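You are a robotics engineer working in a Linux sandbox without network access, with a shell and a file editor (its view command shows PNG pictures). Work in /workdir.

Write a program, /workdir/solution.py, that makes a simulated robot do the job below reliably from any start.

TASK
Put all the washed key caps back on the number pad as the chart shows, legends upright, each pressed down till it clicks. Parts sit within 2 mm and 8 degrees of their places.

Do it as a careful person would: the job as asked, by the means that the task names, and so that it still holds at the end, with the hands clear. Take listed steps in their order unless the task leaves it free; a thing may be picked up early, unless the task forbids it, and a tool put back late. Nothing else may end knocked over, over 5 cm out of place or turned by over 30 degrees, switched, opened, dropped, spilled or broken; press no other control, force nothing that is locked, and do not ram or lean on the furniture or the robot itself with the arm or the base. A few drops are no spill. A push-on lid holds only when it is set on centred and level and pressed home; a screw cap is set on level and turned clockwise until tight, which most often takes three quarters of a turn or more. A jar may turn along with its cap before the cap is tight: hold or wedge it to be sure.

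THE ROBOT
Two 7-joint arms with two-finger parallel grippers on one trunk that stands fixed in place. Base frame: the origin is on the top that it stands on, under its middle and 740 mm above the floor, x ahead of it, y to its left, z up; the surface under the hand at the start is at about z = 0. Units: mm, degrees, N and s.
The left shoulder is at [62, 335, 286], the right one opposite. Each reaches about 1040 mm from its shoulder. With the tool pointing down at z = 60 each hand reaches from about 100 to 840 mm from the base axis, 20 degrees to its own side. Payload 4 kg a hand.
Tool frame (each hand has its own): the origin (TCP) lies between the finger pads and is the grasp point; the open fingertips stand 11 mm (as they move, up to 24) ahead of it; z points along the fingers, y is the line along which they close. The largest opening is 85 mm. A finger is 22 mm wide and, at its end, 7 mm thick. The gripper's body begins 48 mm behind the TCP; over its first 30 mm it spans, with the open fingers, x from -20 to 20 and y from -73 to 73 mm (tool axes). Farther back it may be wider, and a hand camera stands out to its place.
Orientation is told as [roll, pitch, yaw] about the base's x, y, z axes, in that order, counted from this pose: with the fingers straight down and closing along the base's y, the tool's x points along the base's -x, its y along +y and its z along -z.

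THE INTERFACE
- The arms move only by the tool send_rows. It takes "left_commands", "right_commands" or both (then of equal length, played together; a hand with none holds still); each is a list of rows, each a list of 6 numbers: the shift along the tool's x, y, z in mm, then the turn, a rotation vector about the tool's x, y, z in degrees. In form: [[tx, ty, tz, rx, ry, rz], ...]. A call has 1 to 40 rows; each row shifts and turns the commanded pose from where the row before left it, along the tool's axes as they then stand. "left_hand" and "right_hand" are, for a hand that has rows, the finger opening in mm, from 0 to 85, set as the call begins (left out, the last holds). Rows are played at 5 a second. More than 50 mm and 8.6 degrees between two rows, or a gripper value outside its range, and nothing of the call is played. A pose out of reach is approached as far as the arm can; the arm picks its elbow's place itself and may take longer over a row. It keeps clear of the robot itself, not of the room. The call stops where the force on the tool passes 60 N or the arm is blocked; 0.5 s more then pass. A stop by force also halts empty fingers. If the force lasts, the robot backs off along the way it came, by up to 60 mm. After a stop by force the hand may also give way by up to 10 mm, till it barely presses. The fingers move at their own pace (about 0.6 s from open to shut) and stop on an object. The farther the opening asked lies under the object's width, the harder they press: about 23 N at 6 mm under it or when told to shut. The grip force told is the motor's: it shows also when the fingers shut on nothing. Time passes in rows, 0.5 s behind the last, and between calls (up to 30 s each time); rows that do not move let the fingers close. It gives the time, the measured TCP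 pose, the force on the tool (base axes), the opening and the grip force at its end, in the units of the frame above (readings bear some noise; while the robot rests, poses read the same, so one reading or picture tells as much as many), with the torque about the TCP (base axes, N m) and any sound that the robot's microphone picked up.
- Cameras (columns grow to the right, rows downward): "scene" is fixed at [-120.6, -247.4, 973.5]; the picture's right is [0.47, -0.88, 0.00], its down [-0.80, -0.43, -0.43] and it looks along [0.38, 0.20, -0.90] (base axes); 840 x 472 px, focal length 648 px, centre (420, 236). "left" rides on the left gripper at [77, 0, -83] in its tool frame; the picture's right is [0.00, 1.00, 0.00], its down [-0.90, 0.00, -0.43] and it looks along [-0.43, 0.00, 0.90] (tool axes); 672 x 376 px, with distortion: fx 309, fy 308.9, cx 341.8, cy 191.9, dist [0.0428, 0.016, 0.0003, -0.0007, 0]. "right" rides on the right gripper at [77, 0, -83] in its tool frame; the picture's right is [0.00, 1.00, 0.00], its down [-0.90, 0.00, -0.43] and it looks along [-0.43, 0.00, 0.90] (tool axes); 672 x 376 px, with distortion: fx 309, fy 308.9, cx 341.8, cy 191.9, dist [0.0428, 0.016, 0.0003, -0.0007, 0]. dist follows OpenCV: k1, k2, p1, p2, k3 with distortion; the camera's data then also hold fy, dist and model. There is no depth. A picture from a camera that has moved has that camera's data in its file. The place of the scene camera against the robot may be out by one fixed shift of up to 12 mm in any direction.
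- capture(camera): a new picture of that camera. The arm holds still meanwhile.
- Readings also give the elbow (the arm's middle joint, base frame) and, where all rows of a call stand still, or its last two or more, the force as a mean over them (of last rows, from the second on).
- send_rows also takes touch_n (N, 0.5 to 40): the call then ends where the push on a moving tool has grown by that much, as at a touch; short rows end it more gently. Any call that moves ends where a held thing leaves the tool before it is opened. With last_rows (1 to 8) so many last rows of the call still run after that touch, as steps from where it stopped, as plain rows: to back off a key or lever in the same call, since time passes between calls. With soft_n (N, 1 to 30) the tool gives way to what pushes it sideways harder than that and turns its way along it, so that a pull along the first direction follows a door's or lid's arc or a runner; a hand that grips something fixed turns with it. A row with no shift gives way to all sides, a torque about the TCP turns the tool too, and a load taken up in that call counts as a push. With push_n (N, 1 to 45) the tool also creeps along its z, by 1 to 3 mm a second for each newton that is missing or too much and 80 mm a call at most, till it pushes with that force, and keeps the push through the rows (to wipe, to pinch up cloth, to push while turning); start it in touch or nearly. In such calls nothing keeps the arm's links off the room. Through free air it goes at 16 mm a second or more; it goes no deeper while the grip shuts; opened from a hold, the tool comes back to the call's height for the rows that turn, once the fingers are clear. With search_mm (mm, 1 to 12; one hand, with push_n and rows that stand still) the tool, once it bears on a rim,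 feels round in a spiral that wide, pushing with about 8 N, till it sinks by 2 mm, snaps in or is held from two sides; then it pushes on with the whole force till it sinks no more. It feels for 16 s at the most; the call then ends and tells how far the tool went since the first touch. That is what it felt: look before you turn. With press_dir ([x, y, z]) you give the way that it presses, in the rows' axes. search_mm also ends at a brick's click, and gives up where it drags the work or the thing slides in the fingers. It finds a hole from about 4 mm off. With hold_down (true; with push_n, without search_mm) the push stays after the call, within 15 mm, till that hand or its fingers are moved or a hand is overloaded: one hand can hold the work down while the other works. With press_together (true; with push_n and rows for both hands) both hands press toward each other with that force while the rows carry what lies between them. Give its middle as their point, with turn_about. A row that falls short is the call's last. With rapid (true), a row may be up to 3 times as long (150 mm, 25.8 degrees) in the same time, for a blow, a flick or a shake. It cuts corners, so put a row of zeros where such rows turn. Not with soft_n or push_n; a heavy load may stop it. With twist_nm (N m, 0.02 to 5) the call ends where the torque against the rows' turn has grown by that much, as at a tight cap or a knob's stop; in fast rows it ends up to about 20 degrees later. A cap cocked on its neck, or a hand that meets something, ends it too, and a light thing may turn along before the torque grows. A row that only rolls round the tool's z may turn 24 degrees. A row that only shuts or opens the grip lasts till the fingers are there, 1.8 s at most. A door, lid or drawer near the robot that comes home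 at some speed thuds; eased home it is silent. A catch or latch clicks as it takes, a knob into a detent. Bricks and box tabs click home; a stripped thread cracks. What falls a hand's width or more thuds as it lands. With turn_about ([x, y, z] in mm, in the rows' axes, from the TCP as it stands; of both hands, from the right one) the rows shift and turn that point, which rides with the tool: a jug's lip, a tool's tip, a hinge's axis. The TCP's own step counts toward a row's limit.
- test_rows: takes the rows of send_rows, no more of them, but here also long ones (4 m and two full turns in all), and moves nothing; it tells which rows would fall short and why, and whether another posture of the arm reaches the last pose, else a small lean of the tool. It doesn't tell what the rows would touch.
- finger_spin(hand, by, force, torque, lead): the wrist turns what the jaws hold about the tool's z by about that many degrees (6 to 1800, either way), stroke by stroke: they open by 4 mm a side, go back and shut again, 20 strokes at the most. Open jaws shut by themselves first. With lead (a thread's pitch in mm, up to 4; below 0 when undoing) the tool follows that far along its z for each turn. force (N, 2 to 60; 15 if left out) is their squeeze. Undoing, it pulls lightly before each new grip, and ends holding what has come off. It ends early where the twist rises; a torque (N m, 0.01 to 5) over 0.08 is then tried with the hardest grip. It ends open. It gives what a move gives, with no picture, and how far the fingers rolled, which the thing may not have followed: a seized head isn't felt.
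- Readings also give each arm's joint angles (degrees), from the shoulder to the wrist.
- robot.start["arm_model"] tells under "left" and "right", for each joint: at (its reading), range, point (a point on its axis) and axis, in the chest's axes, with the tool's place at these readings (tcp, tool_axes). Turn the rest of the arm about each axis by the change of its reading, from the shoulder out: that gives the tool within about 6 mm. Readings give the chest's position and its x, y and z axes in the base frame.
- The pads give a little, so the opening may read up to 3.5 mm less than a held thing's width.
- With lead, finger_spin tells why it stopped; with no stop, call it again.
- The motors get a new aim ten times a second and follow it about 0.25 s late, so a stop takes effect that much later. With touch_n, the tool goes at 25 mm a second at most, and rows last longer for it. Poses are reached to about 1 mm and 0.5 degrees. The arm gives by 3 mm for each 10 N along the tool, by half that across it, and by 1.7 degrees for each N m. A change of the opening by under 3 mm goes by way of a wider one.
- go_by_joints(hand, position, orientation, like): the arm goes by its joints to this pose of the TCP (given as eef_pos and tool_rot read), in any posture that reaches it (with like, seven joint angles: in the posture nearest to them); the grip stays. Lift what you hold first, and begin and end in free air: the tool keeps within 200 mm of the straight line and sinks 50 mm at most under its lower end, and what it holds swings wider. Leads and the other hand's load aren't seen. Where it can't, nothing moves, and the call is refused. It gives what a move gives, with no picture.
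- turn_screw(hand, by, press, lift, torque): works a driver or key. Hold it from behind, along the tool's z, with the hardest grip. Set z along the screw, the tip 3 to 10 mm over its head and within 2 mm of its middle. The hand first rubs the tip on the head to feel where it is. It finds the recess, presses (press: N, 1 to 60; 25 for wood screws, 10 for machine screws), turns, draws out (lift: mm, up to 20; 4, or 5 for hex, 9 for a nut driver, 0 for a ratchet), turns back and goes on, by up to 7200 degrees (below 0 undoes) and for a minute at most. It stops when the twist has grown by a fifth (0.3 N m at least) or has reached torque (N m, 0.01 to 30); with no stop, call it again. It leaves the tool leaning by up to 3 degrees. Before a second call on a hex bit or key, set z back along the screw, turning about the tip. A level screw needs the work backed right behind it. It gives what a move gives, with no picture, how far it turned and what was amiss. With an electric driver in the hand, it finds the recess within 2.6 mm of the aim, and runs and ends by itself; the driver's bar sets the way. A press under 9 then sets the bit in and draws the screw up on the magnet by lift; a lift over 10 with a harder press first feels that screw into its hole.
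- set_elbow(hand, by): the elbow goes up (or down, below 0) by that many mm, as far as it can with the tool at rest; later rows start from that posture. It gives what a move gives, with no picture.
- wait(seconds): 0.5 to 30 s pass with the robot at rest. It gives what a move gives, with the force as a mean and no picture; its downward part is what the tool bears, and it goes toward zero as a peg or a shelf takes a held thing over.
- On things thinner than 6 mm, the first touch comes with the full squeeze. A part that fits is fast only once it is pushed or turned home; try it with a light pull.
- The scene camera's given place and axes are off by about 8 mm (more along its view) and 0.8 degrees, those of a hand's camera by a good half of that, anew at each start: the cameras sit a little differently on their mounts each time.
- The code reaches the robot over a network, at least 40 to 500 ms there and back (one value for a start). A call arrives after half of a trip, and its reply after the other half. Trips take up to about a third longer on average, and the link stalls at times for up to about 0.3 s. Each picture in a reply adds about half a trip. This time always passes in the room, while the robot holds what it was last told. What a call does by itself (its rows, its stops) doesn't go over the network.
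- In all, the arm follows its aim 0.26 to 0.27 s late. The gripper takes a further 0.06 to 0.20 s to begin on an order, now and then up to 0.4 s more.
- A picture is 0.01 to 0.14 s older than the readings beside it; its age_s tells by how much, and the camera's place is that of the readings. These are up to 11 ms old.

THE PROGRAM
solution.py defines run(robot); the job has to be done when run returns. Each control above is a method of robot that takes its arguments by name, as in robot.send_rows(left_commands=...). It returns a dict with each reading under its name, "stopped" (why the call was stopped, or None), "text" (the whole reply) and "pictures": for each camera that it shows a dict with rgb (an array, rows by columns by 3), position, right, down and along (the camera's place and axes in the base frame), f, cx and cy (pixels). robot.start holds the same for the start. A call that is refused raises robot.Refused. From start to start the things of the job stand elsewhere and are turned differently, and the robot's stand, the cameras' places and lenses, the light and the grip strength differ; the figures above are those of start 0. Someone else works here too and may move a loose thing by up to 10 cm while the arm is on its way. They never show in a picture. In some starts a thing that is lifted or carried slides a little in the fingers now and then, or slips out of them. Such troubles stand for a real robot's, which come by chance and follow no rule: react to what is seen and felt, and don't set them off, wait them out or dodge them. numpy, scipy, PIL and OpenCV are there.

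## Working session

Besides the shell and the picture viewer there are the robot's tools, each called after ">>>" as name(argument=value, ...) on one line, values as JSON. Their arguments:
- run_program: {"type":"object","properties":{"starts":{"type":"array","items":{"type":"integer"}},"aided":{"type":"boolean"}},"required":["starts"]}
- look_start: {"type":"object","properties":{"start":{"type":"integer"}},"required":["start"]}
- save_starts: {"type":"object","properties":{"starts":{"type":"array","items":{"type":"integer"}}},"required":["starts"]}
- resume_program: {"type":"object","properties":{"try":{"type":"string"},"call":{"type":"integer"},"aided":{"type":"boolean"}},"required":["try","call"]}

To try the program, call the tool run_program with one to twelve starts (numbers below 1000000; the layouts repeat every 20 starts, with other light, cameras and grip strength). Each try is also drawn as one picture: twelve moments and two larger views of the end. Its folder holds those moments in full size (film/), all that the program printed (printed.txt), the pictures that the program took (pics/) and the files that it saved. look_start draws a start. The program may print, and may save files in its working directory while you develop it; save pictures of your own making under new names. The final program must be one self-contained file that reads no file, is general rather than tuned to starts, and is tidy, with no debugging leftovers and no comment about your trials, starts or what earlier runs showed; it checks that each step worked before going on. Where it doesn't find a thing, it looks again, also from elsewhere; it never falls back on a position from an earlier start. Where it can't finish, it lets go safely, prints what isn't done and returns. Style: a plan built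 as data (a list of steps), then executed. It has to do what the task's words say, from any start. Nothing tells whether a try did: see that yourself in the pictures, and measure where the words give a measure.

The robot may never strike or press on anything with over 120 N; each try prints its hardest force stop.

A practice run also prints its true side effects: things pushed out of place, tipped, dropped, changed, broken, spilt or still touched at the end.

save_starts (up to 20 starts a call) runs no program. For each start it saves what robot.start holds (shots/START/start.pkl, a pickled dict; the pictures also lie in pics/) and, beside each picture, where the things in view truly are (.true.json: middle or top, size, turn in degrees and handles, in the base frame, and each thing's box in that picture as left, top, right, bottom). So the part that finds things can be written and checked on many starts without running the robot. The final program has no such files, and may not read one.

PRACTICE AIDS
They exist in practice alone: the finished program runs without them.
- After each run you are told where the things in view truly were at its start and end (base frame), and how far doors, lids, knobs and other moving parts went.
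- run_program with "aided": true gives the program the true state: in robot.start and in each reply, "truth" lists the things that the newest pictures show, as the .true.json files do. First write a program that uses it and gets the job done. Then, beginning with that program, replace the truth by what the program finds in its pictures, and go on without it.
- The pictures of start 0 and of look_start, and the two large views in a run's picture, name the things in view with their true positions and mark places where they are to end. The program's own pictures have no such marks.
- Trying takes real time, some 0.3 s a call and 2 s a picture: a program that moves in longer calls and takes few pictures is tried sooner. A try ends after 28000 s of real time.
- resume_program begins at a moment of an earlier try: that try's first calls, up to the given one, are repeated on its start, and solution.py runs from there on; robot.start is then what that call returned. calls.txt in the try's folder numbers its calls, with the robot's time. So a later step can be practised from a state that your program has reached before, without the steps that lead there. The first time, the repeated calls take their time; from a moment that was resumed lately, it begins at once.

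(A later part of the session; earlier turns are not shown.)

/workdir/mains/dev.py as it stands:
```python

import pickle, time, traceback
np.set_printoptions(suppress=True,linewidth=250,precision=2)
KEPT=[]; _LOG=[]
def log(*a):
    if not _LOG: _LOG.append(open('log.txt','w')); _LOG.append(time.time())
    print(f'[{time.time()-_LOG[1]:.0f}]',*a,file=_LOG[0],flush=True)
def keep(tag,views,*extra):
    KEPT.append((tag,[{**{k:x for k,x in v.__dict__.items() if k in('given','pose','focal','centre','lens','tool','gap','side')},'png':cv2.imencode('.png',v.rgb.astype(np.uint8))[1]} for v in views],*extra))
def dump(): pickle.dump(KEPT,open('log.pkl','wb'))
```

>>> run_program(starts=[24,26,27,28,30,33,36,39], aided=true)

```text
start 24: the program ran to its end; ended at 326 s after 163 calls; force stops 0; side effects: none; picture: runs/008_start24/film.png
truly, at the start (base frame, mm): lock key cap middle [418.0, 80.0, 9.0], turned -168.0 degrees; slash key cap middle [451.0, -391.0, 9.0], turned -100.0 degrees; star key cap middle [396.0, -185.0, 9.0], turned -30.0 degrees; back key cap middle [155.0, 56.0, 9.0], turned 59.0 degrees; seven key cap middle [148.0, -120.0, 9.0], turned 69.0 degrees; eight key cap middle [414.0, 43.0, 9.0], turned 74.0 degrees; nine key cap middle [255.0, -377.0, 9.0], turned 148.0 degrees; minus key cap middle [72.0, -72.0, 9.0], turned -100.0 degrees; four key cap middle [168.0, -170.0, 9.0], turned 89.0 degrees; five key cap middle [219.0, -61.0, 9.0], turned -158.0 degrees; six key cap middle [294.0, -29.0, 14.0], turned -167.0 degrees; plus key cap middle [131.0, -294.0, 9.0], turned -177.0 degrees; one key cap middle [240.0, -169.0, 9.0], turned -179.0 degrees; two key cap middle [190.0, -134.0, 9.0], turned 78.0 degrees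; three key cap middle [386.0, -382.0, 9.0], turned 18.0 degrees; enter key cap middle [109.0, -182.0, 9.0], turned -144.0 degrees
truly, at the end (base frame, mm): lock key cap middle [418.0, 80.0, 9.0], turned -168.0 degrees; slash key cap middle [451.0, -391.0, 9.0], turned -100.0 degrees; star key cap middle [396.0, -185.0, 9.0], turned -30.0 degrees; back key cap middle [155.0, 56.0, 9.0], turned 59.0 degrees; seven key cap middle [148.0, -120.0, 9.0], turned 69.0 degrees; eight key cap middle [414.0, 43.0, 9.0], turned 74.0 degrees; nine key cap middle [255.0, -377.0, 9.0], turned 148.0 degrees; minus key cap middle [72.0, -72.0, 9.0], turned -100.0 degrees; four key cap middle [168.0, -170.0, 9.0], turned 89.0 degrees; five key cap middle [219.0, -61.0, 9.0], turned -158.0 degrees; six key cap middle [294.0, -29.0, 14.0], turned -167.0 degrees; plus key cap middle [131.0, -294.0, 9.0], turned -177.0 degrees; one key cap middle [240.0, -169.0, 9.0], turned -179.0 degrees; two key cap middle [190.0, -134.0, 9.0], turned 78.0 degrees; three key cap middle [386.0, -382.0, 9.0], turned 18.0 degrees; enter key cap middle [109.0, -182.0, 9.0], turned -144.0 degrees

start 26: the program ran to its end; ended at 327 s after 164 calls; force stops 0; side effects: none; picture: runs/008_start26/film.png
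truly, at the start (base frame, mm): lock key cap middle [110.0, 36.0, 9.0], turned -32.0 degrees; slash key cap middle [444.0, -304.0, 9.0], turned -101.0 degrees; star key cap middle [316.0, -301.0, 9.0], turned 21.0 degrees; back key cap middle [321.0, 280.0, 9.0], turned -110.0 degrees; seven key cap middle [97.0, -132.0, 9.0], turned -173.0 degrees; eight key cap middle [195.0, 258.0, 9.0], turned -117.0 degrees; nine key cap middle [91.0, -49.0, 9.0], turned 59.0 degrees; minus key cap middle [431.0, 39.0, 9.0], turned 63.0 degrees; four key cap middle [405.0, 147.0, 9.0], turned 12.0 degrees; five key cap middle [416.0, -212.0, 9.0], turned -16.0 degrees; six key cap middle [436.0, 256.0, 9.0], turned -29.0 degrees; plus key cap middle [327.0, -346.0, 9.0], turned 5.0 degrees; one key cap middle [148.0, 28.0, 9.0], turned 102.0 degrees; two key cap middle [188.0, 117.0, 9.0], turned 103.0 degrees; three key cap middle [384.0, -327.0, 9.0], turned -45.0 degrees; enter key cap middle [251.0, -91.0, 14.0], turned 81.0 degrees
truly, at the end (base frame, mm): lock key cap middle [110.0, 36.0, 9.0], turned -32.0 degrees; slash key cap middle [444.0, -304.0, 9.0], turned -101.0 degrees; star key cap middle [316.0, -301.0, 9.0], turned 21.0 degrees; back key cap middle [321.0, 280.0, 9.0], turned -110.0 degrees; seven key cap middle [97.0, -132.0, 9.0], turned -173.0 degrees; eight key cap middle [195.0, 258.0, 9.0], turned -117.0 degrees; nine key cap middle [91.0, -49.0, 9.0], turned 59.0 degrees; minus key cap middle [431.0, 39.0, 9.0], turned 63.0 degrees; four key cap middle [405.0, 147.0, 9.0], turned 12.0 degrees; five key cap middle [416.0, -212.0, 9.0], turned -16.0 degrees; six key cap middle [436.0, 256.0, 9.0], turned -29.0 degrees; plus key cap middle [327.0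, -346.0, 9.0], turned 5.0 degrees; one key cap middle [148.0, 28.0, 9.0], turned 102.0 degrees; two key cap middle [188.0, 117.0, 9.0], turned 103.0 degrees; three key cap middle [384.0, -327.0, 9.0], turned -45.0 degrees; enter key cap middle [251.0, -91.0, 14.0], turned 81.0 degrees

start 27: the program ran to its end; ended at 353 s after 168 calls; force stops 0; side effects: none; picture: runs/008_start27/film.png
truly, at the start (base frame, mm): lock key cap middle [167.0, 103.0, 9.0], turned -32.0 degrees; slash key cap middle [128.0, -212.0, 9.0], turned 60.0 degrees; star key cap middle [95.0, -108.0, 9.0], turned -100.0 degrees; back key cap middle [397.0, 119.0, 9.0], turned 153.0 degrees; seven key cap middle [138.0, 31.0, 9.0], turned 99.0 degrees; eight key cap middle [157.0, 148.0, 9.0], turned 106.0 degrees; nine key cap middle [403.0, -69.0, 9.0], turned -179.0 degrees; minus key cap middle [175.0, 59.0, 9.0], turned -87.0 degrees; four key cap middle [90.0, -45.0, 9.0], turned 121.0 degrees; five key cap middle [237.0, -84.0, 9.0], turned 119.0 degrees; six key cap middle [163.0, -26.0, 9.0], turned -70.0 degrees; plus key cap middle [406.0, -184.0, 9.0], turned 12.0 degrees; one key cap middle [355.0, -330.0, 9.0], turned 126.0 degrees; two key cap middle [406.0, 1.0, 9.0], turned 113.0 degrees; three key cap middle [186.0, -253.0, 9.0], turned 161.0 degrees; enter key cap middle [385.0, -236.0, 9.0], turned -125.0 degrees
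truly, at the end (base frame, mm): lock key cap middle [167.0, 103.0, 9.0], turned -32.0 degrees; slash key cap middle [128.0, -212.0, 9.0], turned 60.0 degrees; star key cap middle [95.0, -108.0, 9.0], turned -100.0 degrees; back key cap middle [397.0, 119.0, 9.0], turned 153.0 degrees; seven key cap middle [138.0, 31.0, 9.0], turned 99.0 degrees; eight key cap middle [157.0, 148.0, 9.0], turned 106.0 degrees; nine key cap middle [403.0, -69.0, 9.0], turned -179.0 degrees; minus key cap middle [175.0, 59.0, 9.0], turned -87.0 degrees; four key cap middle [90.0, -45.0, 9.0], turned 121.0 degrees; five key cap middle [237.0, -84.0, 9.0], turned 119.0 degrees; six key cap middle [163.0, -26.0, 9.0], turned -70.0 degrees; plus key cap middle [406.0, -184.0, 9.0], turned 12.0 degrees; one key cap middle [355.0, -330.0, 9.0], turned 126.0 degrees; two key cap middle [406.0, 1.0, 9.0], turned 113.0 degrees; enter key cap middle [385.0, -236.0, 9.0], turned -125.0 degrees; zero key cap middle [357.0, 239.0, 9.0], turned 80.0 degrees

start 28: the program ran to its end; ended at 38 s after 15 calls; force stops 0; side effects: none; picture: runs/008_start28/film.png
truly, at the start (base frame, mm): lock key cap middle [350.0, 36.0, 9.0], turned 122.0 degrees; star key cap middle [363.0, -356.0, 9.0], turned -158.0 degrees; back key cap middle [71.0, 72.0, 9.0], turned -17.0 degrees; seven key cap middle [182.0, -421.0, 9.0], turned 166.0 degrees; eight key cap middle [301.0, 109.0, 9.0], turned 67.0 degrees; nine key cap middle [90.0, -161.0, 9.0], turned -161.0 degrees; minus key cap middle [358.0, -177.0, 9.0], turned -17.0 degrees; four key cap middle [141.0, 75.0, 9.0], turned -8.0 degrees; five key cap middle [119.0, -106.0, 9.0], turned -169.0 degrees; six key cap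 middle [350.0, -100.0, 9.0], turned 93.0 degrees; plus key cap middle [134.0, -184.0, 9.0], turned -55.0 degrees; one key cap middle [374.0, -280.0, 9.0], turned -123.0 degrees; two key cap middle [63.0, -49.0, 9.0], turned 147.0 degrees; three key cap middle [295.0, -427.0, 9.0], turned -2.0 degrees; zero key cap middle [191.0, 108.0, 9.0], turned -62.0 degrees; point key cap middle [366.0, -221.0, 9.0], turned 48.0 degrees
truly, at the end (base frame, mm): lock key cap middle [350.0, 36.0, 9.0], turned 122.0 degrees; slash key cap middle [278.0, -496.0, 9.0], turned -101.0 degrees; star key cap middle [363.0, -356.0, 9.0], turned -158.0 degrees; back key cap middle [71.0, 72.0, 9.0], turned -17.0 degrees; seven key cap middle [182.0, -421.0, 9.0], turned 166.0 degrees; eight key cap middle [301.0, 109.0, 9.0], turned 67.0 degrees; nine key cap middle [90.0, -161.0, 9.0], turned -161.0 degrees; minus key cap middle [358.0, -177.0, 9.0], turned -17.0 degrees; five key cap middle [119.0, -106.0, 9.0], turned -169.0 degrees; six key cap middle [350.0, -100.0, 9.0], turned 93.0 degrees; plus key cap middle [134.0, -184.0, 9.0], turned -55.0 degrees; one key cap middle [374.0, -280.0, 9.0], turned -123.0 degrees; two key cap middle [63.0, -49.0, 9.0], turned 147.0 degrees; three key cap middle [295.0, -427.0, 9.0], turned -2.0 degrees; enter key cap middle [130.0, -421.0, 9.0], turned 100.0 degrees; point key cap middle [366.0, -221.0, 9.0], turned 48.0 degrees

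start 30: the program ran to its end; ended at 59 s after 30 calls; force stops 0; side effects: none; picture: runs/008_start30/film.png
truly, at the start (base frame, mm): lock key cap middle [193.0, 157.0, 9.0], turned 67.0 degrees; slash key cap middle [91.0, -227.0, 9.0], turned 73.0 degrees; star key cap middle [211.0, -103.0, 9.0], turned 146.0 degrees; back key cap middle [341.0, 215.0, 9.0], turned 70.0 degrees; seven key cap middle [388.0, -347.0, 9.0], turned -104.0 degrees; eight key cap middle [242.0, 211.0, 9.0], turned 30.0 degrees; nine key cap middle [182.0, 30.0, 9.0], turned -77.0 degrees; minus key cap middle [409.0, 97.0, 9.0], turned -40.0 degrees; four key cap middle [161.0, -59.0, 9.0], turned -147.0 degrees; five key cap middle [168.0, -213.0, 9.0], turned 170.0 degrees; six key cap middle [493.0, 172.0, 9.0], turned -171.0 degrees; plus key cap middle [411.0, -175.0, 9.0], turned 171.0 degrees; one key cap middle [314.0, -331.0, 9.0], turned -80.0 degrees; two key cap middle [269.0, -4.0, 9.0], turned 80.0 degrees; three key cap middle [404.0, -298.0, 9.0], turned 86.0 degrees; enter key cap middle [111.0, -58.0, 9.0], turned -31.0 degrees
truly, at the end (base frame, mm): lock key cap middle [193.0, 157.0, 9.0], turned 67.0 degrees; slash key cap middle [91.0, -227.0, 9.0], turned 73.0 degrees; star key cap middle [211.0, -103.0, 9.0], turned 146.0 degrees; seven key cap middle [388.0, -347.0, 9.0], turned -104.0 degrees; eight key cap middle [242.0, 211.0, 9.0], turned 30.0 degrees; nine key cap middle [182.0, 30.0, 9.0], turned -77.0 degrees; minus key cap middle [409.0, 97.0, 9.0], turned -40.0 degrees; four key cap middle [161.0, -59.0, 9.0], turned -147.0 degrees; five key cap middle [168.0, -213.0, 9.0], turned 170.0 degrees; plus key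 cap middle [411.0, -175.0, 9.0], turned 171.0 degrees; one key cap middle [314.0, -331.0, 9.0], turned -80.0 degrees; two key cap middle [269.0, -4.0, 9.0], turned 80.0 degrees; three key cap middle [404.0, -298.0, 9.0], turned 86.0 degrees; enter key cap middle [111.0, -58.0, 9.0], turned -31.0 degrees; zero key cap middle [150.0, 133.0, 9.0], turned 92.0 degrees; point key cap middle [397.0, -11.0, 9.0], turned -86.0 degrees

start 33: the program ran to its end; ended at 310 s after 162 calls; force stops 0; side effects: none; picture: runs/008_start33/film.png
truly, at the start (base frame, mm): lock key cap middle [99.0, 104.0, 9.0], turned -2.0 degrees; slash key cap middle [212.0, -82.0, 9.0], turned -113.0 degrees; star key cap middle [321.0, -333.0, 9.0], turned 25.0 degrees; back key cap middle [199.0, 205.0, 9.0], turned -15.0 degrees; seven key cap middle [395.0, -61.0, 9.0], turned -22.0 degrees; eight key cap middle [110.0, 170.0, 9.0], turned 62.0 degrees; nine key cap middle [163.0, -154.0, 9.0], turned -30.0 degrees; minus key cap middle [157.0, 20.0, 9.0], turned -171.0 degrees; four key cap middle [155.0, -24.0, 9.0], turned -49.0 degrees; five key cap middle [329.0, -82.0, 9.0], turned 21.0 degrees; six key cap middle [142.0, 228.0, 9.0], turned -23.0 degrees; plus key cap middle [400.0, -11.0, 9.0], turned -2.0 degrees; one key cap middle [347.0, -274.0, 9.0], turned 140.0 degrees; two key cap middle [394.0, 157.0, 9.0], turned 126.0 degrees; three key cap middle [110.0, 14.0, 9.0], turned 100.0 degrees; enter key cap middle [82.0, -125.0, 9.0], turned -30.0 degrees
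truly, at the end (base frame, mm): lock key cap middle [99.0, 104.0, 9.0], turned -2.0 degrees; slash key cap middle [212.0, -82.0, 9.0], turned -113.0 degrees; star key cap middle [321.0, -333.0, 9.0], turned 25.0 degrees; back key cap middle [199.0, 205.0, 9.0], turned -15.0 degrees; seven key cap middle [409.0, -155.0, 9.0], turned -20.0 degrees; eight key cap middle [110.0, 170.0, 9.0], turned 62.0 degrees; nine key cap middle [163.0, -154.0, 9.0], turned -30.0 degrees; minus key cap middle [157.0, 20.0, 9.0], turned -171.0 degrees; four key cap middle [155.0, -24.0, 9.0], turned -49.0 degrees; five key cap middle [329.0, -82.0, 9.0], turned 21.0 degrees; six key cap middle [142.0, 228.0, 9.0], turned -23.0 degrees; plus key cap middle [400.0, -11.0, 9.0], turned -2.0 degrees; one key cap middle [347.0, -274.0, 9.0], turned 140.0 degrees; two key cap middle [394.0, 157.0, 9.0], turned 126.0 degrees; three key cap middle [110.0, 14.0, 9.0], turned 100.0 degrees; enter key cap middle [82.0, -125.0, 9.0], turned -30.0 degrees

start 36: the program ran to its end; ended at 312 s after 151 calls; force stops 0; side effects: none; picture: runs/008_start36/film.png
truly, at the start (base frame, mm): lock key cap middle [396.0, 21.0, 9.0], turned 163.0 degrees; slash key cap middle [271.0, -288.0, 9.0], turned 62.0 degrees; star key cap middle [383.0, -308.0, 9.0], turned -80.0 degrees; back key cap middle [307.0, 270.0, 9.0], turned -154.0 degrees; seven key cap middle [429.0, -155.0, 9.0], turned -5.0 degrees; eight key cap middle [187.0, -44.0, 9.0], turned -38.0 degrees; nine key cap middle [415.0, -64.0, 9.0], turned 24.0 degrees; minus key cap middle [450.0, 180.0, 9.0], turned 165.0 degrees; four key cap middle [182.0, 200.0, 9.0], turned -20.0 degrees; five key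 cap middle [377.0, -349.0, 9.0], turned 6.0 degrees; six key cap middle [170.0, 260.0, 9.0], turned 27.0 degrees; plus key cap middle [113.0, 14.0, 9.0], turned 23.0 degrees; one key cap middle [200.0, -87.0, 9.0], turned -3.0 degrees; two key cap middle [417.0, 100.0, 9.0], turned -99.0 degrees; three key cap middle [135.0, -65.0, 9.0], turned 13.0 degrees; enter key cap middle [217.0, -178.0, 10.0], turned -104.0 degrees
truly, at the end (base frame, mm): lock key cap middle [396.0, 21.0, 9.0], turned 163.0 degrees; slash key cap middle [271.0, -288.0, 9.0], turned 62.0 degrees; star key cap middle [383.0, -308.0, 9.0], turned -80.0 degrees; back key cap middle [307.0, 270.0, 9.0], turned -154.0 degrees; seven key cap middle [429.0, -155.0, 9.0], turned -5.0 degrees; eight key cap middle [187.0, -44.0, 9.0], turned -38.0 degrees; nine key cap middle [415.0, -64.0, 9.0], turned 24.0 degrees; four key cap middle [182.0, 200.0, 9.0], turned -20.0 degrees; five key cap middle [377.0, -349.0, 9.0], turned 6.0 degrees; six key cap middle [170.0, 260.0, 9.0], turned 27.0 degrees; plus key cap middle [113.0, 14.0, 9.0], turned 23.0 degrees; one key cap middle [200.0, -87.0, 9.0], turned -3.0 degrees; two key cap middle [417.0, 100.0, 9.0], turned -99.0 degrees; three key cap middle [135.0, -65.0, 9.0], turned 13.0 degrees; enter key cap middle [217.0, -178.0, 10.0], turned -104.0 degrees; zero key cap middle [72.0, 84.0, 9.0], turned 43.0 degrees

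start 39: the program ran to its end; ended at 41 s after 16 calls; force stops 0; side effects: none; picture: runs/008_start39/film.png
truly, at the start (base frame, mm): lock key cap middle [410.0, -296.0, 9.0], turned 94.0 degrees; slash key cap middle [185.0, 4.0, 9.0], turned -23.0 degrees; star key cap middle [401.0, -142.0, 9.0], turned 167.0 degrees; back key cap middle [416.0, 94.0, 9.0], turned 58.0 degrees; seven key cap middle [273.0, -450.0, 9.0], turned -175.0 degrees; eight key cap middle [211.0, -137.0, 9.0], turned 172.0 degrees; nine key cap middle [417.0, -198.0, 9.0], turned -12.0 degrees; minus key cap middle [159.0, 103.0, 9.0], turned 149.0 degrees; four key cap middle [310.0, 116.0, 9.0], turned -97.0 degrees; five key cap middle [390.0, -280.0, 9.0], turned 107.0 degrees; six key cap middle [392.0, -35.0, 9.0], turned 109.0 degrees; plus key cap middle [301.0, -222.0, 9.0], turned 17.0 degrees; one key cap middle [316.0, -454.0, 9.0], turned -138.0 degrees; two key cap middle [356.0, 112.0, 9.0], turned 140.0 degrees; enter key cap middle [145.0, -275.0, 9.0], turned -172.0 degrees; zero key cap middle [115.0, -200.0, 9.0], turned -13.0 degrees
truly, at the end (base frame, mm): lock key cap middle [410.0, -296.0, 9.0], turned 94.0 degrees; slash key cap middle [185.0, 4.0, 9.0], turned -23.0 degrees; star key cap middle [401.0, -142.0, 9.0], turned 167.0 degrees; back key cap middle [416.0, 94.0, 9.0], turned 58.0 degrees; seven key cap middle [273.0, -450.0, 9.0], turned -175.0 degrees; eight key cap middle [211.0, -137.0, 9.0], turned 172.0 degrees; nine key cap middle [417.0, -198.0, 9.0], turned -12.0 degrees; minus key cap middle [159.0, 103.0, 9.0], turned 149.0 degrees; four key cap middle [310.0, 116.0, 9.0], turned -97.0 degrees; five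 key cap middle [390.0, -280.0, 9.0], turned 107.0 degrees; six key cap middle [392.0, -35.0, 9.0], turned 109.0 degrees; plus key cap middle [301.0, -222.0, 9.0], turned 17.0 degrees; one key cap middle [316.0, -454.0, 9.0], turned -138.0 degrees; two key cap middle [356.0, 112.0, 9.0], turned 140.0 degrees; enter key cap middle [145.0, -275.0, 9.0], turned -172.0 degrees; zero key cap middle [115.0, -200.0, 9.0], turned -13.0 degrees
```

```bash
cd /workdir; for D in runs/008*; do echo $D; grep -v "key cap \[" $D/log.txt | cut -c1-160; tail -1 $D/log.txt | cut -c1-20; done
```

```text
runs/008_start24
[0] cal left [ 300.3  -109.9    16.7    -0.     -0.    -90.04] [-2.47 -2.73  9.88  0.19 -0.1   0.34] [108, 108, 108, 108, 120, 123, 108, 120]
[38] cal right [ 299.25 -109.93   15.86   -0.     -0.    -90.17] [ 5.65 -2.8   2.63  0.32 -0.02  0.53] [120, 108, 108, 108, 120, 116, 120, 120]
[244] slash key cap 
runs/008_start26
[0] cal left [299.78  -9.73  16.12   0.     0.   -89.81] [-1.36 -0.77 -0.21  0.05  0.35 -0.44] [108, 103, 120, 108, 120, 120, 108, 91]
[45] cal right [300.55  -9.17  15.44  -0.    -0.   -90.  ] [-0.41  0.37  7.39 -0.02  0.07  0.5 ] [111, 103, 120, 120, 108, 108, 84, 120]
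[254] plus key cap [
runs/008_start27
[0] cal left [299.75 -10.24  16.28   0.     0.   -89.96] [-2.14 -4.04  0.21 -0.31  0.3  -0.05] [120, 108, 120, 108, 120, 132, 120, 120]
[41] cal right [300.2   -9.13  15.13   0.     0.   -89.5 ] [-1.85 -0.87  8.5  -0.4   0.2  -0.53] [111, 108, 120, 120, 108, 108, 96, 108]
[268] one key cap [3
runs/008_start28
[0] skip left 20 0 0 100 (array([-23.82]), array([40.52]))
[0] skip left 20 22 0 75 (array([-21.11]), array([45.67]))
[0] skip left 110 0 0 60 (array([-23.46]), array([42.18]))
[0] skip left 110 25 0 80 (array([-85.51]), array([13.02]))
[0] skip left 200 0 0 60 (array([-34.91]), array([43.38]))
[0] skip left 200 -20 0 75 (array([-19.16]), array([46.01]))
[5] skip left 265 0 0 60 (array([-42.96]), array([15.48]))
[7] cal left [ 244.61 -160.82   15.62   -0.     -0.    -90.27] [-0.03 -0.78  1.3  -0.26  0.17  0.17] [120]
[15] skip right 20 22 0 75 (array([64.05]), array([-2.03]))
[17] Traceback (most recent call last):
  File "solution.py", line 693, in run
    job=Job(robot); job.find_pad(); job.draw_back(); job.calibrate(); job.survey()
                                                     ~~~~~~~~~~~~~^^
  File "solution.py", line 657, in calibrate
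    self.travel(arm, tool)
    ~~~~~~~~~~~^^^^^^^^^^^
  File "solution.py", line 621, in travel
    raise Trouble(f"the {arm.side} arm stopped on its way")
<run_path>.Trouble: the right arm stopped on its way


runs/008_start30
[0] skip left 110 25 0 80 (array([-58.26]), array([26.49]))
[20] cal left [299.81 -60.14  16.07   0.     0.   -89.78] [ 2.4  -0.79  2.79 -0.14  0.12 -0.21] [120, 108, 108, 123, 135, 120, 120]
[31] Traceback (most recent call last):
  File "solution.py", line 693, in run
    job=Job(robot); job.find_pad(); job.draw_back(); job.calibrate(); job.survey()
                                                     ~~~~~~~~~~~~~^^
  File "solution.py", line 657, in calibrate
    self.travel(arm, tool)
    ~~~~~~~~~~~^^^^^^^^^^^
  File "solution.py", line 621, in travel
    raise Trouble(f"the {arm.side} arm stopped on its way")
<run_path>.Trouble: the right arm stopped on its way


runs/008_start33
[0] cal left [300.56  -9.24  15.89   0.     0.   -89.07] [-3.02 -3.55  9.37  0.17  0.85 -1.08] [123, 120, 120, 120, 108, 123, 120, 120]
[41] cal right [299.32 -10.24  15.58   0.     0.   -89.98] [ 2.97  0.86 -0.5  -0.05  0.18 -0.5 ] [120, 108, 108, 108, 120, 123, 108, 120]
[242] star key cap [
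runs/008_start36
[0] cal left [299.7   -9.65  15.91   0.     0.   -89.84] [-3.92 -0.99 10.44  0.26  0.31 -0.01] [120, 108, 108, 108, 120, 132, 108, 108]
[39] cal right [300.58 -10.11  15.24   0.     0.   -89.72] [-1.95 -0.19  1.18  0.06  0.19 -0.36] [111, 108, 120, 120, 108, 108, 108, 108]
[226] five key cap [
runs/008_start39
[0] skip left 20 0 0 100 (array([-52.62]), array([43.04]))
[0] skip left 20 22 0 75 (array([-45.9]), array([47.09]))
[0] skip left 110 0 0 60 (array([-35.17]), array([44.91]))
[0] skip left 110 25 0 80 (array([-55.72]), array([6.89]))
[0] skip left 200 0 0 60 (array([-40.97]), array([45.97]))
[0] skip left 200 -20 0 75 (array([-45.96]), array([47.38]))
[6] skip left 265 0 0 60 (array([-49.45]), array([18.63]))
[7] cal left [ 299.62 -164.39   15.38   -0.     -0.    -90.17] [ 0.01  0.77 -1.38  0.22 -0.06 -0.06] [108]
[20] Traceback (most recent call last):
  File "solution.py", line 693, in run
    job=Job(robot); job.find_pad(); job.draw_back(); job.calibrate(); job.survey()
                                                     ~~~~~~~~~~~~~^^
  File "solution.py", line 657, in calibrate
    self.travel(arm, tool)
    ~~~~~~~~~~~^^^^^^^^^^^
  File "solution.py", line 621, in travel
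    raise Trouble(f"the {arm.side} arm stopped on its way")
<run_path>.Trouble: the right arm stopped on its way
```

```bash
cd /workdir && ls && cat build.sh && wc -l parts/*.py mains/*.py && cat parts/00_head.py parts/05_keys.py parts/10_geom.py parts/20_view.py
```

```text
__pycache__
build.sh
cal0.py
calx.pkl
core.py
devlib.py
ld.py
mains
mont.py
parts
pics
runs
shots
solution.py
start0
v
#!/bin/bash
# usage: build.sh [main file]   (dev build)
cd /workdir; cat parts/*.py mains/dev.py > core.py; cat core.py $1 > solution.py; python3 -m py_compile solution.py
   16 parts/00_head.py
   20 parts/05_keys.py
   70 parts/10_geom.py
   70 parts/20_view.py
  105 parts/30_pad.py
  144 parts/60_arm.py
  155 parts/70_room.py
  100 parts/80_job.py
   19 mains/collect.py
   10 mains/dev.py
   34 mains/kin.py
  743 total
"""Put the washed key caps back on the number pad.

Units are mm, degrees and N. Poses are 4 x 4 matrices, in the base frame unless
their name says otherwise. A cap's frame has its origin in the middle of its
bounding box, x to the right of the legend, y up the legend and z out of its top.
"""
import base64
import itertools
import zlib
from dataclasses import dataclass, field

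import cv2
import numpy as np
from scipy.optimize import least_squares
from scipy.spatial.transform import Rotation


# ---------------------------------------------------------------- the chart

@dataclass(frozen=True)
class Key:
    column: float
    row: float          # counted from the back, where the green lamp is
    colour: str = "cream"
    shape: str = "square"


KEYS = {
    "Num Lock": Key(0, 0, "grey"), "/": Key(1, 0, "grey"),
    "*": Key(2, 0, "grey"), "Back": Key(3, 0, "grey"),
    "7": Key(0, 1), "8": Key(1, 1), "9": Key(2, 1), "-": Key(3, 1, "grey"),
    "4": Key(0, 2), "5": Key(1, 2), "6": Key(2, 2), "+": Key(3, 2, "grey"),
    "1": Key(0, 3), "2": Key(1, 3), "3": Key(2, 3), "Enter": Key(3, 3.5, "blue", "tall"),
    "0": Key(0.5, 4, shape="wide"), "Del": Key(2, 4),
}


# ---------------------------------------------------------------- geometry

X, Y, Z = np.eye(3)
TOOL_DOWN = np.diag([-1.0, 1.0, -1.0])


class Trouble(Exception):
    """A step did not work out; the caller may look again and retry."""


def unit(v):
    return v / np.maximum(np.linalg.norm(v, axis=-1, keepdims=True), 1e-9)


def turn(axis, degrees):
    """Rotation matrices about one axis, for one angle or an array of them."""
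    return Rotation.from_rotvec(np.multiply.outer(degrees, axis), degrees=True).as_matrix()


def pose(rotation=np.eye(3), position=(0, 0, 0)):
    rotation, position = np.asarray(rotation), np.asarray(position)
    out = np.zeros(np.broadcast_shapes(rotation.shape[:-2], position.shape[:-1]) + (4, 4))
    out[..., :3, :3], out[..., :3, 3], out[..., 3, 3] = rotation, position, 1
    return out


def twist(six):
    """The pose made by a shift and a rotation vector."""
    six = np.asarray(six, float)
    return pose(Rotation.from_rotvec(six[..., 3:], degrees=True).as_matrix(), six[..., :3])


def untwist(T):
    spin = Rotation.from_matrix(T[..., :3, :3]).as_rotvec(degrees=True)
    return np.concatenate([T[..., :3, 3], spin], -1)


def inverse(T):
    return np.linalg.inv(T)


def apply(T, points):
    return points @ np.swapaxes(T[..., :3, :3], -1, -2) + T[..., None, :3, 3]


def shifted(T, by):
    return pose(position=by) @ T


def angle_between(a, b):
    return np.degrees(np.arccos(np.clip(np.sum(unit(a) * unit(b), -1), -1, 1)))


def tilt_of(T):
    return angle_between(T[..., :3, 2], Z)


def wrap(degrees):
    return (degrees + 180) % 360 - 180


def grid(*axes):
    """Every combination of the given values, one a row."""
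    return np.stack(np.meshgrid(*axes, indexing="ij"), -1).reshape(-1, len(axes)).astype(float)


def tool_down(position, yaw):
    return pose(turn(Z, yaw) @ TOOL_DOWN, position)


# ---------------------------------------------------------------- pictures

class View:
    """A picture and the camera that took it."""

    def __init__(self, picture, correction=np.eye(4)):
        self.rgb = picture["rgb"].astype(np.float32)
        self.gray = self.rgb.mean(2)
        axes = np.column_stack([picture["right"], picture["down"], picture["along"]])
        self.given = pose(Rotation.from_matrix(axes).as_matrix(), picture["position"])
        self.pose = self.given @ correction
        self.focal = np.array([picture["f"], picture.get("fy", picture["f"])])
        self.centre = np.array([picture["cx"], picture["cy"]])
        self.lens = picture.get("dist", np.zeros(5))

    @property
    def eye(self):
        return self.pose[:3, 3]

    def project(self, points):
        q = (points - self.eye) @ self.pose[:3, :3]
        depth = np.maximum(q[..., 2], 1.0)
        x, y = np.clip(q[..., 0] / depth, -3, 3), np.clip(q[..., 1] / depth, -3, 3)
        k1, k2, p1, p2, k3 = self.lens
        r2 = x * x + y * y
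        gain = 1 + r2 * (k1 + r2 * (k2 + r2 * k3))
        u = x * gain + 2 * p1 * x * y + p2 * (r2 + 2 * x * x)
        v = y * gain + 2 * p2 * x * y + p1 * (r2 + 2 * y * y)
        return np.stack([u, v], -1) * self.focal + self.centre

    def inside(self, pixels, margin=3):
        size = np.array(self.gray.shape[::-1])
        return np.all((pixels >= margin) & (pixels < size - 1 - margin), -1)

    def sample(self, points, image=None):
        """The picture's values at a two-dimensional array of points in the room."""
        return pixel_values(self.gray if image is None else image, self.project(points))


def pixel_values(image, pixels):
    return cv2.remap(image, pixels.astype(np.float32), None, cv2.INTER_CUBIC,
                     borderMode=cv2.BORDER_REPLICATE)


def edge_profiles(view, image, points, outward, along, reach):
    """How the picture changes across model edges, every quarter of a pixel.

    Gives the edges' pixels, their normals in the picture, the offsets along these
    and the fall of the picture's value at each offset.
    """
    pixels = view.project(points)
    tangent = unit(view.project(points + 0.1 * along) - pixels)
    normal = tangent[:, ::-1] * [-1, 1]
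    side = np.sum((view.project(points + 0.1 * outward) - pixels) * normal, 1)
    normal *= np.where(side < 0, -1, 1)[:, None]
    steps = np.arange(-reach - 0.75, reach + 0.76, 0.25)
    line = pixels[:, None] + steps[:, None] * normal[:, None]
    values = np.mean([pixel_values(image, line + k * tangent[:, None]) for k in (-1, 0, 1)], 0)
    return pixels, normal, steps[3:-3], values[:, :-6] - values[:, 6:]


def peak_offsets(steps, strength):
    """Where each row peaks, to a fraction of a step, and how high; 0 for a peak at its end."""
    best = strength.argmax(1)
    index, rows = np.clip(best, 1, len(steps) - 2), np.arange(len(strength))
    a, b, c = (strength[rows, index + k] for k in (-1, 0, 1))
    fraction = np.clip(0.5 * (a - c) / np.minimum(a - 2 * b + c, -1e-6), -1, 1)
    return steps[index] + fraction * (steps[1] - steps[0]), b * (best == index)
```

```bash
cd /workdir && cat parts/30_pad.py parts/60_arm.py
```

```text
# ---------------------------------------------------------------- the pad

PITCH = 19.05
RIM = 5.9           # half the width of a seat's white rim
RIM_HEIGHT = 15.5   # the pad's frame lies on the rims, in the middle of the seats
PAD_LOW, PAD_HIGH = (-45, -56, -RIM_HEIGHT), (45, 64, 1.5)
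PLATE_TOP = -2.5
LAMP_BAR = 50
LOW_THINGS = 27     # no mat, loose cap or seated cap stands higher
SEATS = {name: np.array([(key.column - 1.5) * PITCH, (2 - key.row) * PITCH, 0])
         for name, key in KEYS.items()}
SIDES = np.array([X, Y, -X, -Y])


def spot_pad(view, near, radius):
    """The pad's pose, roughly, from the pattern of its light rims on a dark plate."""
    span = np.arange(-radius - 70, radius + 70.1)
    points = np.stack([*np.meshgrid(span + near[0], span + near[1]),
                       np.full((len(span),) * 2, RIM_HEIGHT)], -1)
    plan = np.log(np.maximum(view.sample(points), 0) + 10)
    plan[~view.inside(view.project(points))] = np.median(plan)
    local = np.stack(np.meshgrid(*[np.arange(-70, 70.1)] * 2), -1)
    off = np.min([np.abs(local - seat[:2]).max(-1) for seat in SEATS.values()], 0)
    plate = np.maximum(np.abs(local[..., 0]) - 40, np.abs(local[..., 1] - 4) - 56)
    pattern = np.where(plate < 0, np.exp(-((off - 4.9) / 1.6) ** 2), 0.0)
    pattern[plate < 0] -= pattern[plate < 0].mean()
    pattern[(plate > 8) & (plate < 13)] = 0.1
    pattern[plate < 0] -= pattern.sum() / np.sum(plate < 0)
    best = (-np.inf, None)
    for yaw in range(0, 360, 3):
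        spin = cv2.getRotationMatrix2D((70, 70), -yaw, 1)
        turned = cv2.warpAffine(pattern.astype(np.float32), spin, (141, 141))
        _, score, _, (i, j) = cv2.minMaxLoc(cv2.matchTemplate(plan, turned, cv2.TM_CCOEFF_NORMED))
        if score > best[0]:
            best = score, pose(turn(Z, yaw), points[j + 70, i + 70])
    return best


def rim_edges(view, pad, names, reach):
    """Measures those outer edges of the seats' rims that stand against the dark plate."""
    seat, side, step = grid(range(len(names)), range(4), (-3.5, 0, 3.5)).T
    outward = SIDES[side.astype(int)]
    along = np.cross(Z, outward)
    local = np.array([SEATS[name] for name in names])[seat.astype(int)]
    local = local + RIM * outward + step[:, None] * along
    points, outward, along = apply(pad, local), outward @ pad[:3, :3].T, along @ pad[:3, :3].T
    pixels, normal, steps, fall = edge_profiles(view, view.gray, points, outward, along, reach)
    offset, strength = peak_offsets(steps, fall)
    wanted = (np.sum((view.eye - points) * outward, 1) < 0) & view.inside(pixels)
    good = wanted & (strength > max(12, 0.3 * np.percentile(strength, 75)))
    return local[good], (pixels + offset[:, None] * normal)[good], normal[good]


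def fit_pad(views, pad, names, reaches, free_camera=False):
    """Fits the pad's pose to the rims; with free_camera also the camera's place on its mount.

    Gives the pad, the camera's correction and how many edges agree with them in each view.
    """
    start = [view.pose for view in views]
    free = np.arange(11) if free_camera else np.array([0, 1, 3, 10])
    prior = np.array([30, 30, 2, 30, 6, 6, 8, 1, 1, 1, 1])

    def unpack(some):
        values = np.zeros(11)
        values[free] = some
        for view, camera in zip(views, start):
            view.pose = camera @ twist(values[4:10])
        return pad @ pose(turn(Z, values[3]), values[:3]), values

    def errors(some, edges):
        placed, values = unpack(some)
        return [np.sum((view.project(apply(placed, local)) - pixels) * normal, 1) + values[10]
                for view, (local, pixels, normal) in zip(views, edges)]

    some = np.zeros(len(free))
    for reach in reaches:
        placed, _ = unpack(some)
        edges = [rim_edges(view, placed, names, reach) for view in views]
        some = least_squares(lambda s: np.concatenate(errors(s, edges) + [0.3 * s / prior[free]]),
                             some, loss="soft_l1", f_scale=0.3).x
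    agreeing = [int(np.sum(np.abs(e) < 0.8)) for e in errors(some, edges)]
    placed, values = unpack(some)
    return placed, twist(values[4:10]), agreeing


def calibrate_camera(views, near):
    """The pad's pose and the error in a hand camera's given place, from views all round the pad."""
    seats = np.array(list(SEATS.values()))
    spotted = [spot_pad(view, near, 35) for view in views]
    guess = max(spotted, key=lambda found: found[0])[1]
    seen = [view.project(apply(placed, seats)) for view, (_, placed) in zip(views, spotted)]

    def errors(values):
        placed = apply(guess @ pose(turn(Z, values[2]), [*values[:2], 0]), seats)
        for view in views:
            view.pose = view.given @ twist([*values[3:], 0, 0, 0])
        return np.ravel([view.project(placed) - pixels for view, pixels in zip(views, seen)])

    rough = least_squares(errors, np.zeros(6), loss="soft_l1", f_scale=1.5).x
    errors(rough)
    guess = guess @ pose(turn(Z, rough[2]), [*rough[:2], 0])
    pad, correction, agreeing = fit_pad(views, guess, list(KEYS), (5, 4, 3, 2, 1.5, 1.5), True)
    return pad, twist([*rough[3:], 0, 0, 0]) @ correction, agreeing


# ---------------------------------------------------------------- the arms

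class Kinematics:
    """An arm's joint angles for a tool pose, with the elbow as high as it goes."""

    def __init__(self, model, chest):
        points, axes = np.array(model["point"]), np.array(model["axis"])
        tool = pose(np.array(model["tool_axes"]).T, model["tcp"])
        for i, reading in enumerate(model["at"]):
            back = turn(unit(axes[i]), -reading)
            back = pose(back, points[i] - back @ points[i])
            points[i + 1:], axes[i + 1:] = apply(back, points[i + 1:]), axes[i + 1:] @ back[:3, :3].T
            tool = back @ tool
        self.signs = np.sign(axes.sum(1))
        self.shoulder = np.array([*points[0, :2], points[1, 2]]) + chest
        self.upper, self.fore, self.hand = np.diff([*points[[1, 3, 5], 2], tool[2, 3]])
        self.tool_at_zero = tool[:3, :3]

    def solve(self, tools):
        """Joint angles, elbows, wrists and the margin, in degrees, to an awkward posture."""
        wrist = tools[:, :3, 3] - self.hand * tools[:, :3, 2]
        line = wrist - self.shoulder
        span = np.linalg.norm(line, axis=1)
        a, b = self.upper, self.fore
        cos_bend = (span ** 2 - a * a - b * b) / (2 * a * b)
        bend = np.degrees(np.arccos(np.clip(cos_bend, -1, 1)))
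        lead = np.degrees(np.arccos(np.clip((span ** 2 + a * a - b * b) / (2 * a * span), -1, 1)))
        heading = np.degrees(np.arctan2(line[:, 1], line[:, 0]))
        lean = angle_between(line, Z) - lead
        elbow = self.shoulder + a * (turn(Z, heading) @ turn(Y, lean))[:, :, 2]
        forearm = turn(Z, heading) @ turn(Y, lean + bend)
        rest = forearm.transpose(0, 2, 1) @ tools[:, :3, :3] @ self.tool_at_zero.T
        roll = np.degrees(np.arctan2(rest[:, 1, 2], rest[:, 0, 2]))
        nod = angle_between(rest[:, :, 2], Z)
        spin = np.degrees(np.arctan2(rest[:, 2, 1], -rest[:, 2, 0]))
        joints = np.column_stack([heading, lean, 0 * lean, bend, roll, nod, spin]) * self.signs
        margin = np.min([143.5 - bend, bend - 15, lean, nod - 6, 112 - nod,
                         125 - np.abs(roll), 168 - np.abs(spin), 150 - np.abs(heading)], 0)
        return joints, elbow, wrist, margin


def yaw_and_lean(tool):
    """Splits a tool's turn into a yaw about the vertical and a lean that follows it."""
    up = -tool[:3, 2]
    lean = unit(np.cross(Z, up)) * angle_between(Z, up)
    level = Rotation.from_rotvec(-lean, degrees=True).as_matrix() @ tool[:3, :3] @ TOOL_DOWN
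    return np.degrees(np.arctan2(level[1, 0], level[0, 0])), lean


def between(a, b, extra_yaw=0, step=40.0):
    """Tool poses from a (left out) to b, one for each row of a move."""
    (yaw_a, lean_a), (yaw_b, lean_b) = yaw_and_lean(a), yaw_and_lean(b)
    sweep = wrap(yaw_b - yaw_a) + extra_yaw
    shift = b[:3, 3] - a[:3, 3]
    count = max(np.linalg.norm(shift) / step, np.hypot(sweep, np.linalg.norm(lean_b - lean_a)) / 7.5)
    part = np.linspace(0, 1, int(count) + 2)[1:, None]
    leans = Rotation.from_rotvec(lean_a + part * (lean_b - lean_a), degrees=True).as_matrix()
    return pose(leans @ turn(Z, yaw_a + part[:, 0] * sweep) @ TOOL_DOWN, a[:3, 3] + part * shift)


class Arm:
    """One arm with its gripper and camera."""

    def __init__(self, robot, side):
        self.robot, self.side = robot, side
        self.reading = robot.start
        self.kinematics = Kinematics(robot.start["arm_model"][side], robot.start["chest position"])
        self.aim = self.tool
        self.opening = 85.0
        self.correction = np.eye(4)
        self.mounts = [untwist(inverse(self.tool) @ View(robot.start["pictures"][side]).given)]

    def read(self, name):
        return np.array(self.reading[f"{self.side}_{name}"], float)

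    @property
    def tool(self):
        spin = Rotation.from_euler("xyz", self.read("tool_rot"), degrees=True).as_matrix()
        return pose(spin @ TOOL_DOWN, self.read("eef_pos"))

    @property
    def mount(self):
        """The camera's pose in the tool's frame."""
        return twist(np.median(self.mounts, 0)) @ self.correction

    @property
    def gap(self):
        return float(self.read("finger_gap"))

    @property
    def push(self):
        return float(self.read("wrist_force")[2])

    def spine(self):
        """Points along the arm's links and its hand."""
        wrist = self.aim[:3, 3] - self.kinematics.hand * self.aim[:3, 2]
        joints = [self.kinematics.shoulder, self.read("elbow"), wrist, self.aim[:3, 3]]
        return np.vstack([np.linspace(a, b, 6) for a, b in itertools.pairwise(joints)])

    def look(self):
        view = View(self.robot.capture(camera=self.side)["pictures"][self.side], self.correction)
        self.mounts.append(untwist(inverse(self.tool) @ view.given))
        view.tool, view.gap, view.side = view.pose @ inverse(self.mount), self.gap, self.side
        return view

    def follow(self, tools, opening=None, rest=0, **options):
        """Sends the tool through the poses; tells whether it got to the last one."""
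        if opening is not None:
            self.opening = options[f"{self.side}_hand"] = float(opening)
        tools = np.concatenate([tools, np.repeat(tools[-1:], rest, 0)])
        for first in range(0, len(tools), 40):
            part = tools[first:first + 40]
            rows = untwist(inverse(np.concatenate([[self.aim], part[:-1]])) @ part)
            self.reading = self.robot.send_rows(**{f"{self.side}_commands": rows.tolist()}, **options)
            if self.reading["stopped"] or "out of reach" in self.reading["text"]:
                self.aim = self.tool
                return False
            self.aim = part[-1]
        return True

    def move(self, tool, step=40.0, **options):
        return self.follow(between(self.aim, tool, step=step), **options)

    def grip(self, opening):
        self.follow(self.aim[None], opening, rest=2)

    def settle(self, tool, within=0.3, tries=5):
        """Nudges the tool till it reads the pose asked; gives the distance that is left."""
        for attempt in range(tries + 1):
            miss = untwist(inverse(self.tool) @ tool)
            off = np.linalg.norm(miss[:3])
            if attempt == tries or (off < within and np.linalg.norm(miss[3:]) < 0.6):
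                break
            self.move(self.aim @ twist(miss * (1.0 if off > 2 else 0.75)))
        self.aim = tool
        return off

    def raise_elbow(self):
        """Brings the arm back to the posture that the plans assume, if it has drifted from it."""
        joints, elbow, _, _ = (part[0] for part in self.kinematics.solve(self.aim[None]))
        if np.linalg.norm(self.read("elbow") - elbow) > 70:
            self.reading = self.robot.set_elbow(hand=self.side, by=float(elbow[2] - self.read("elbow")[2]))
```

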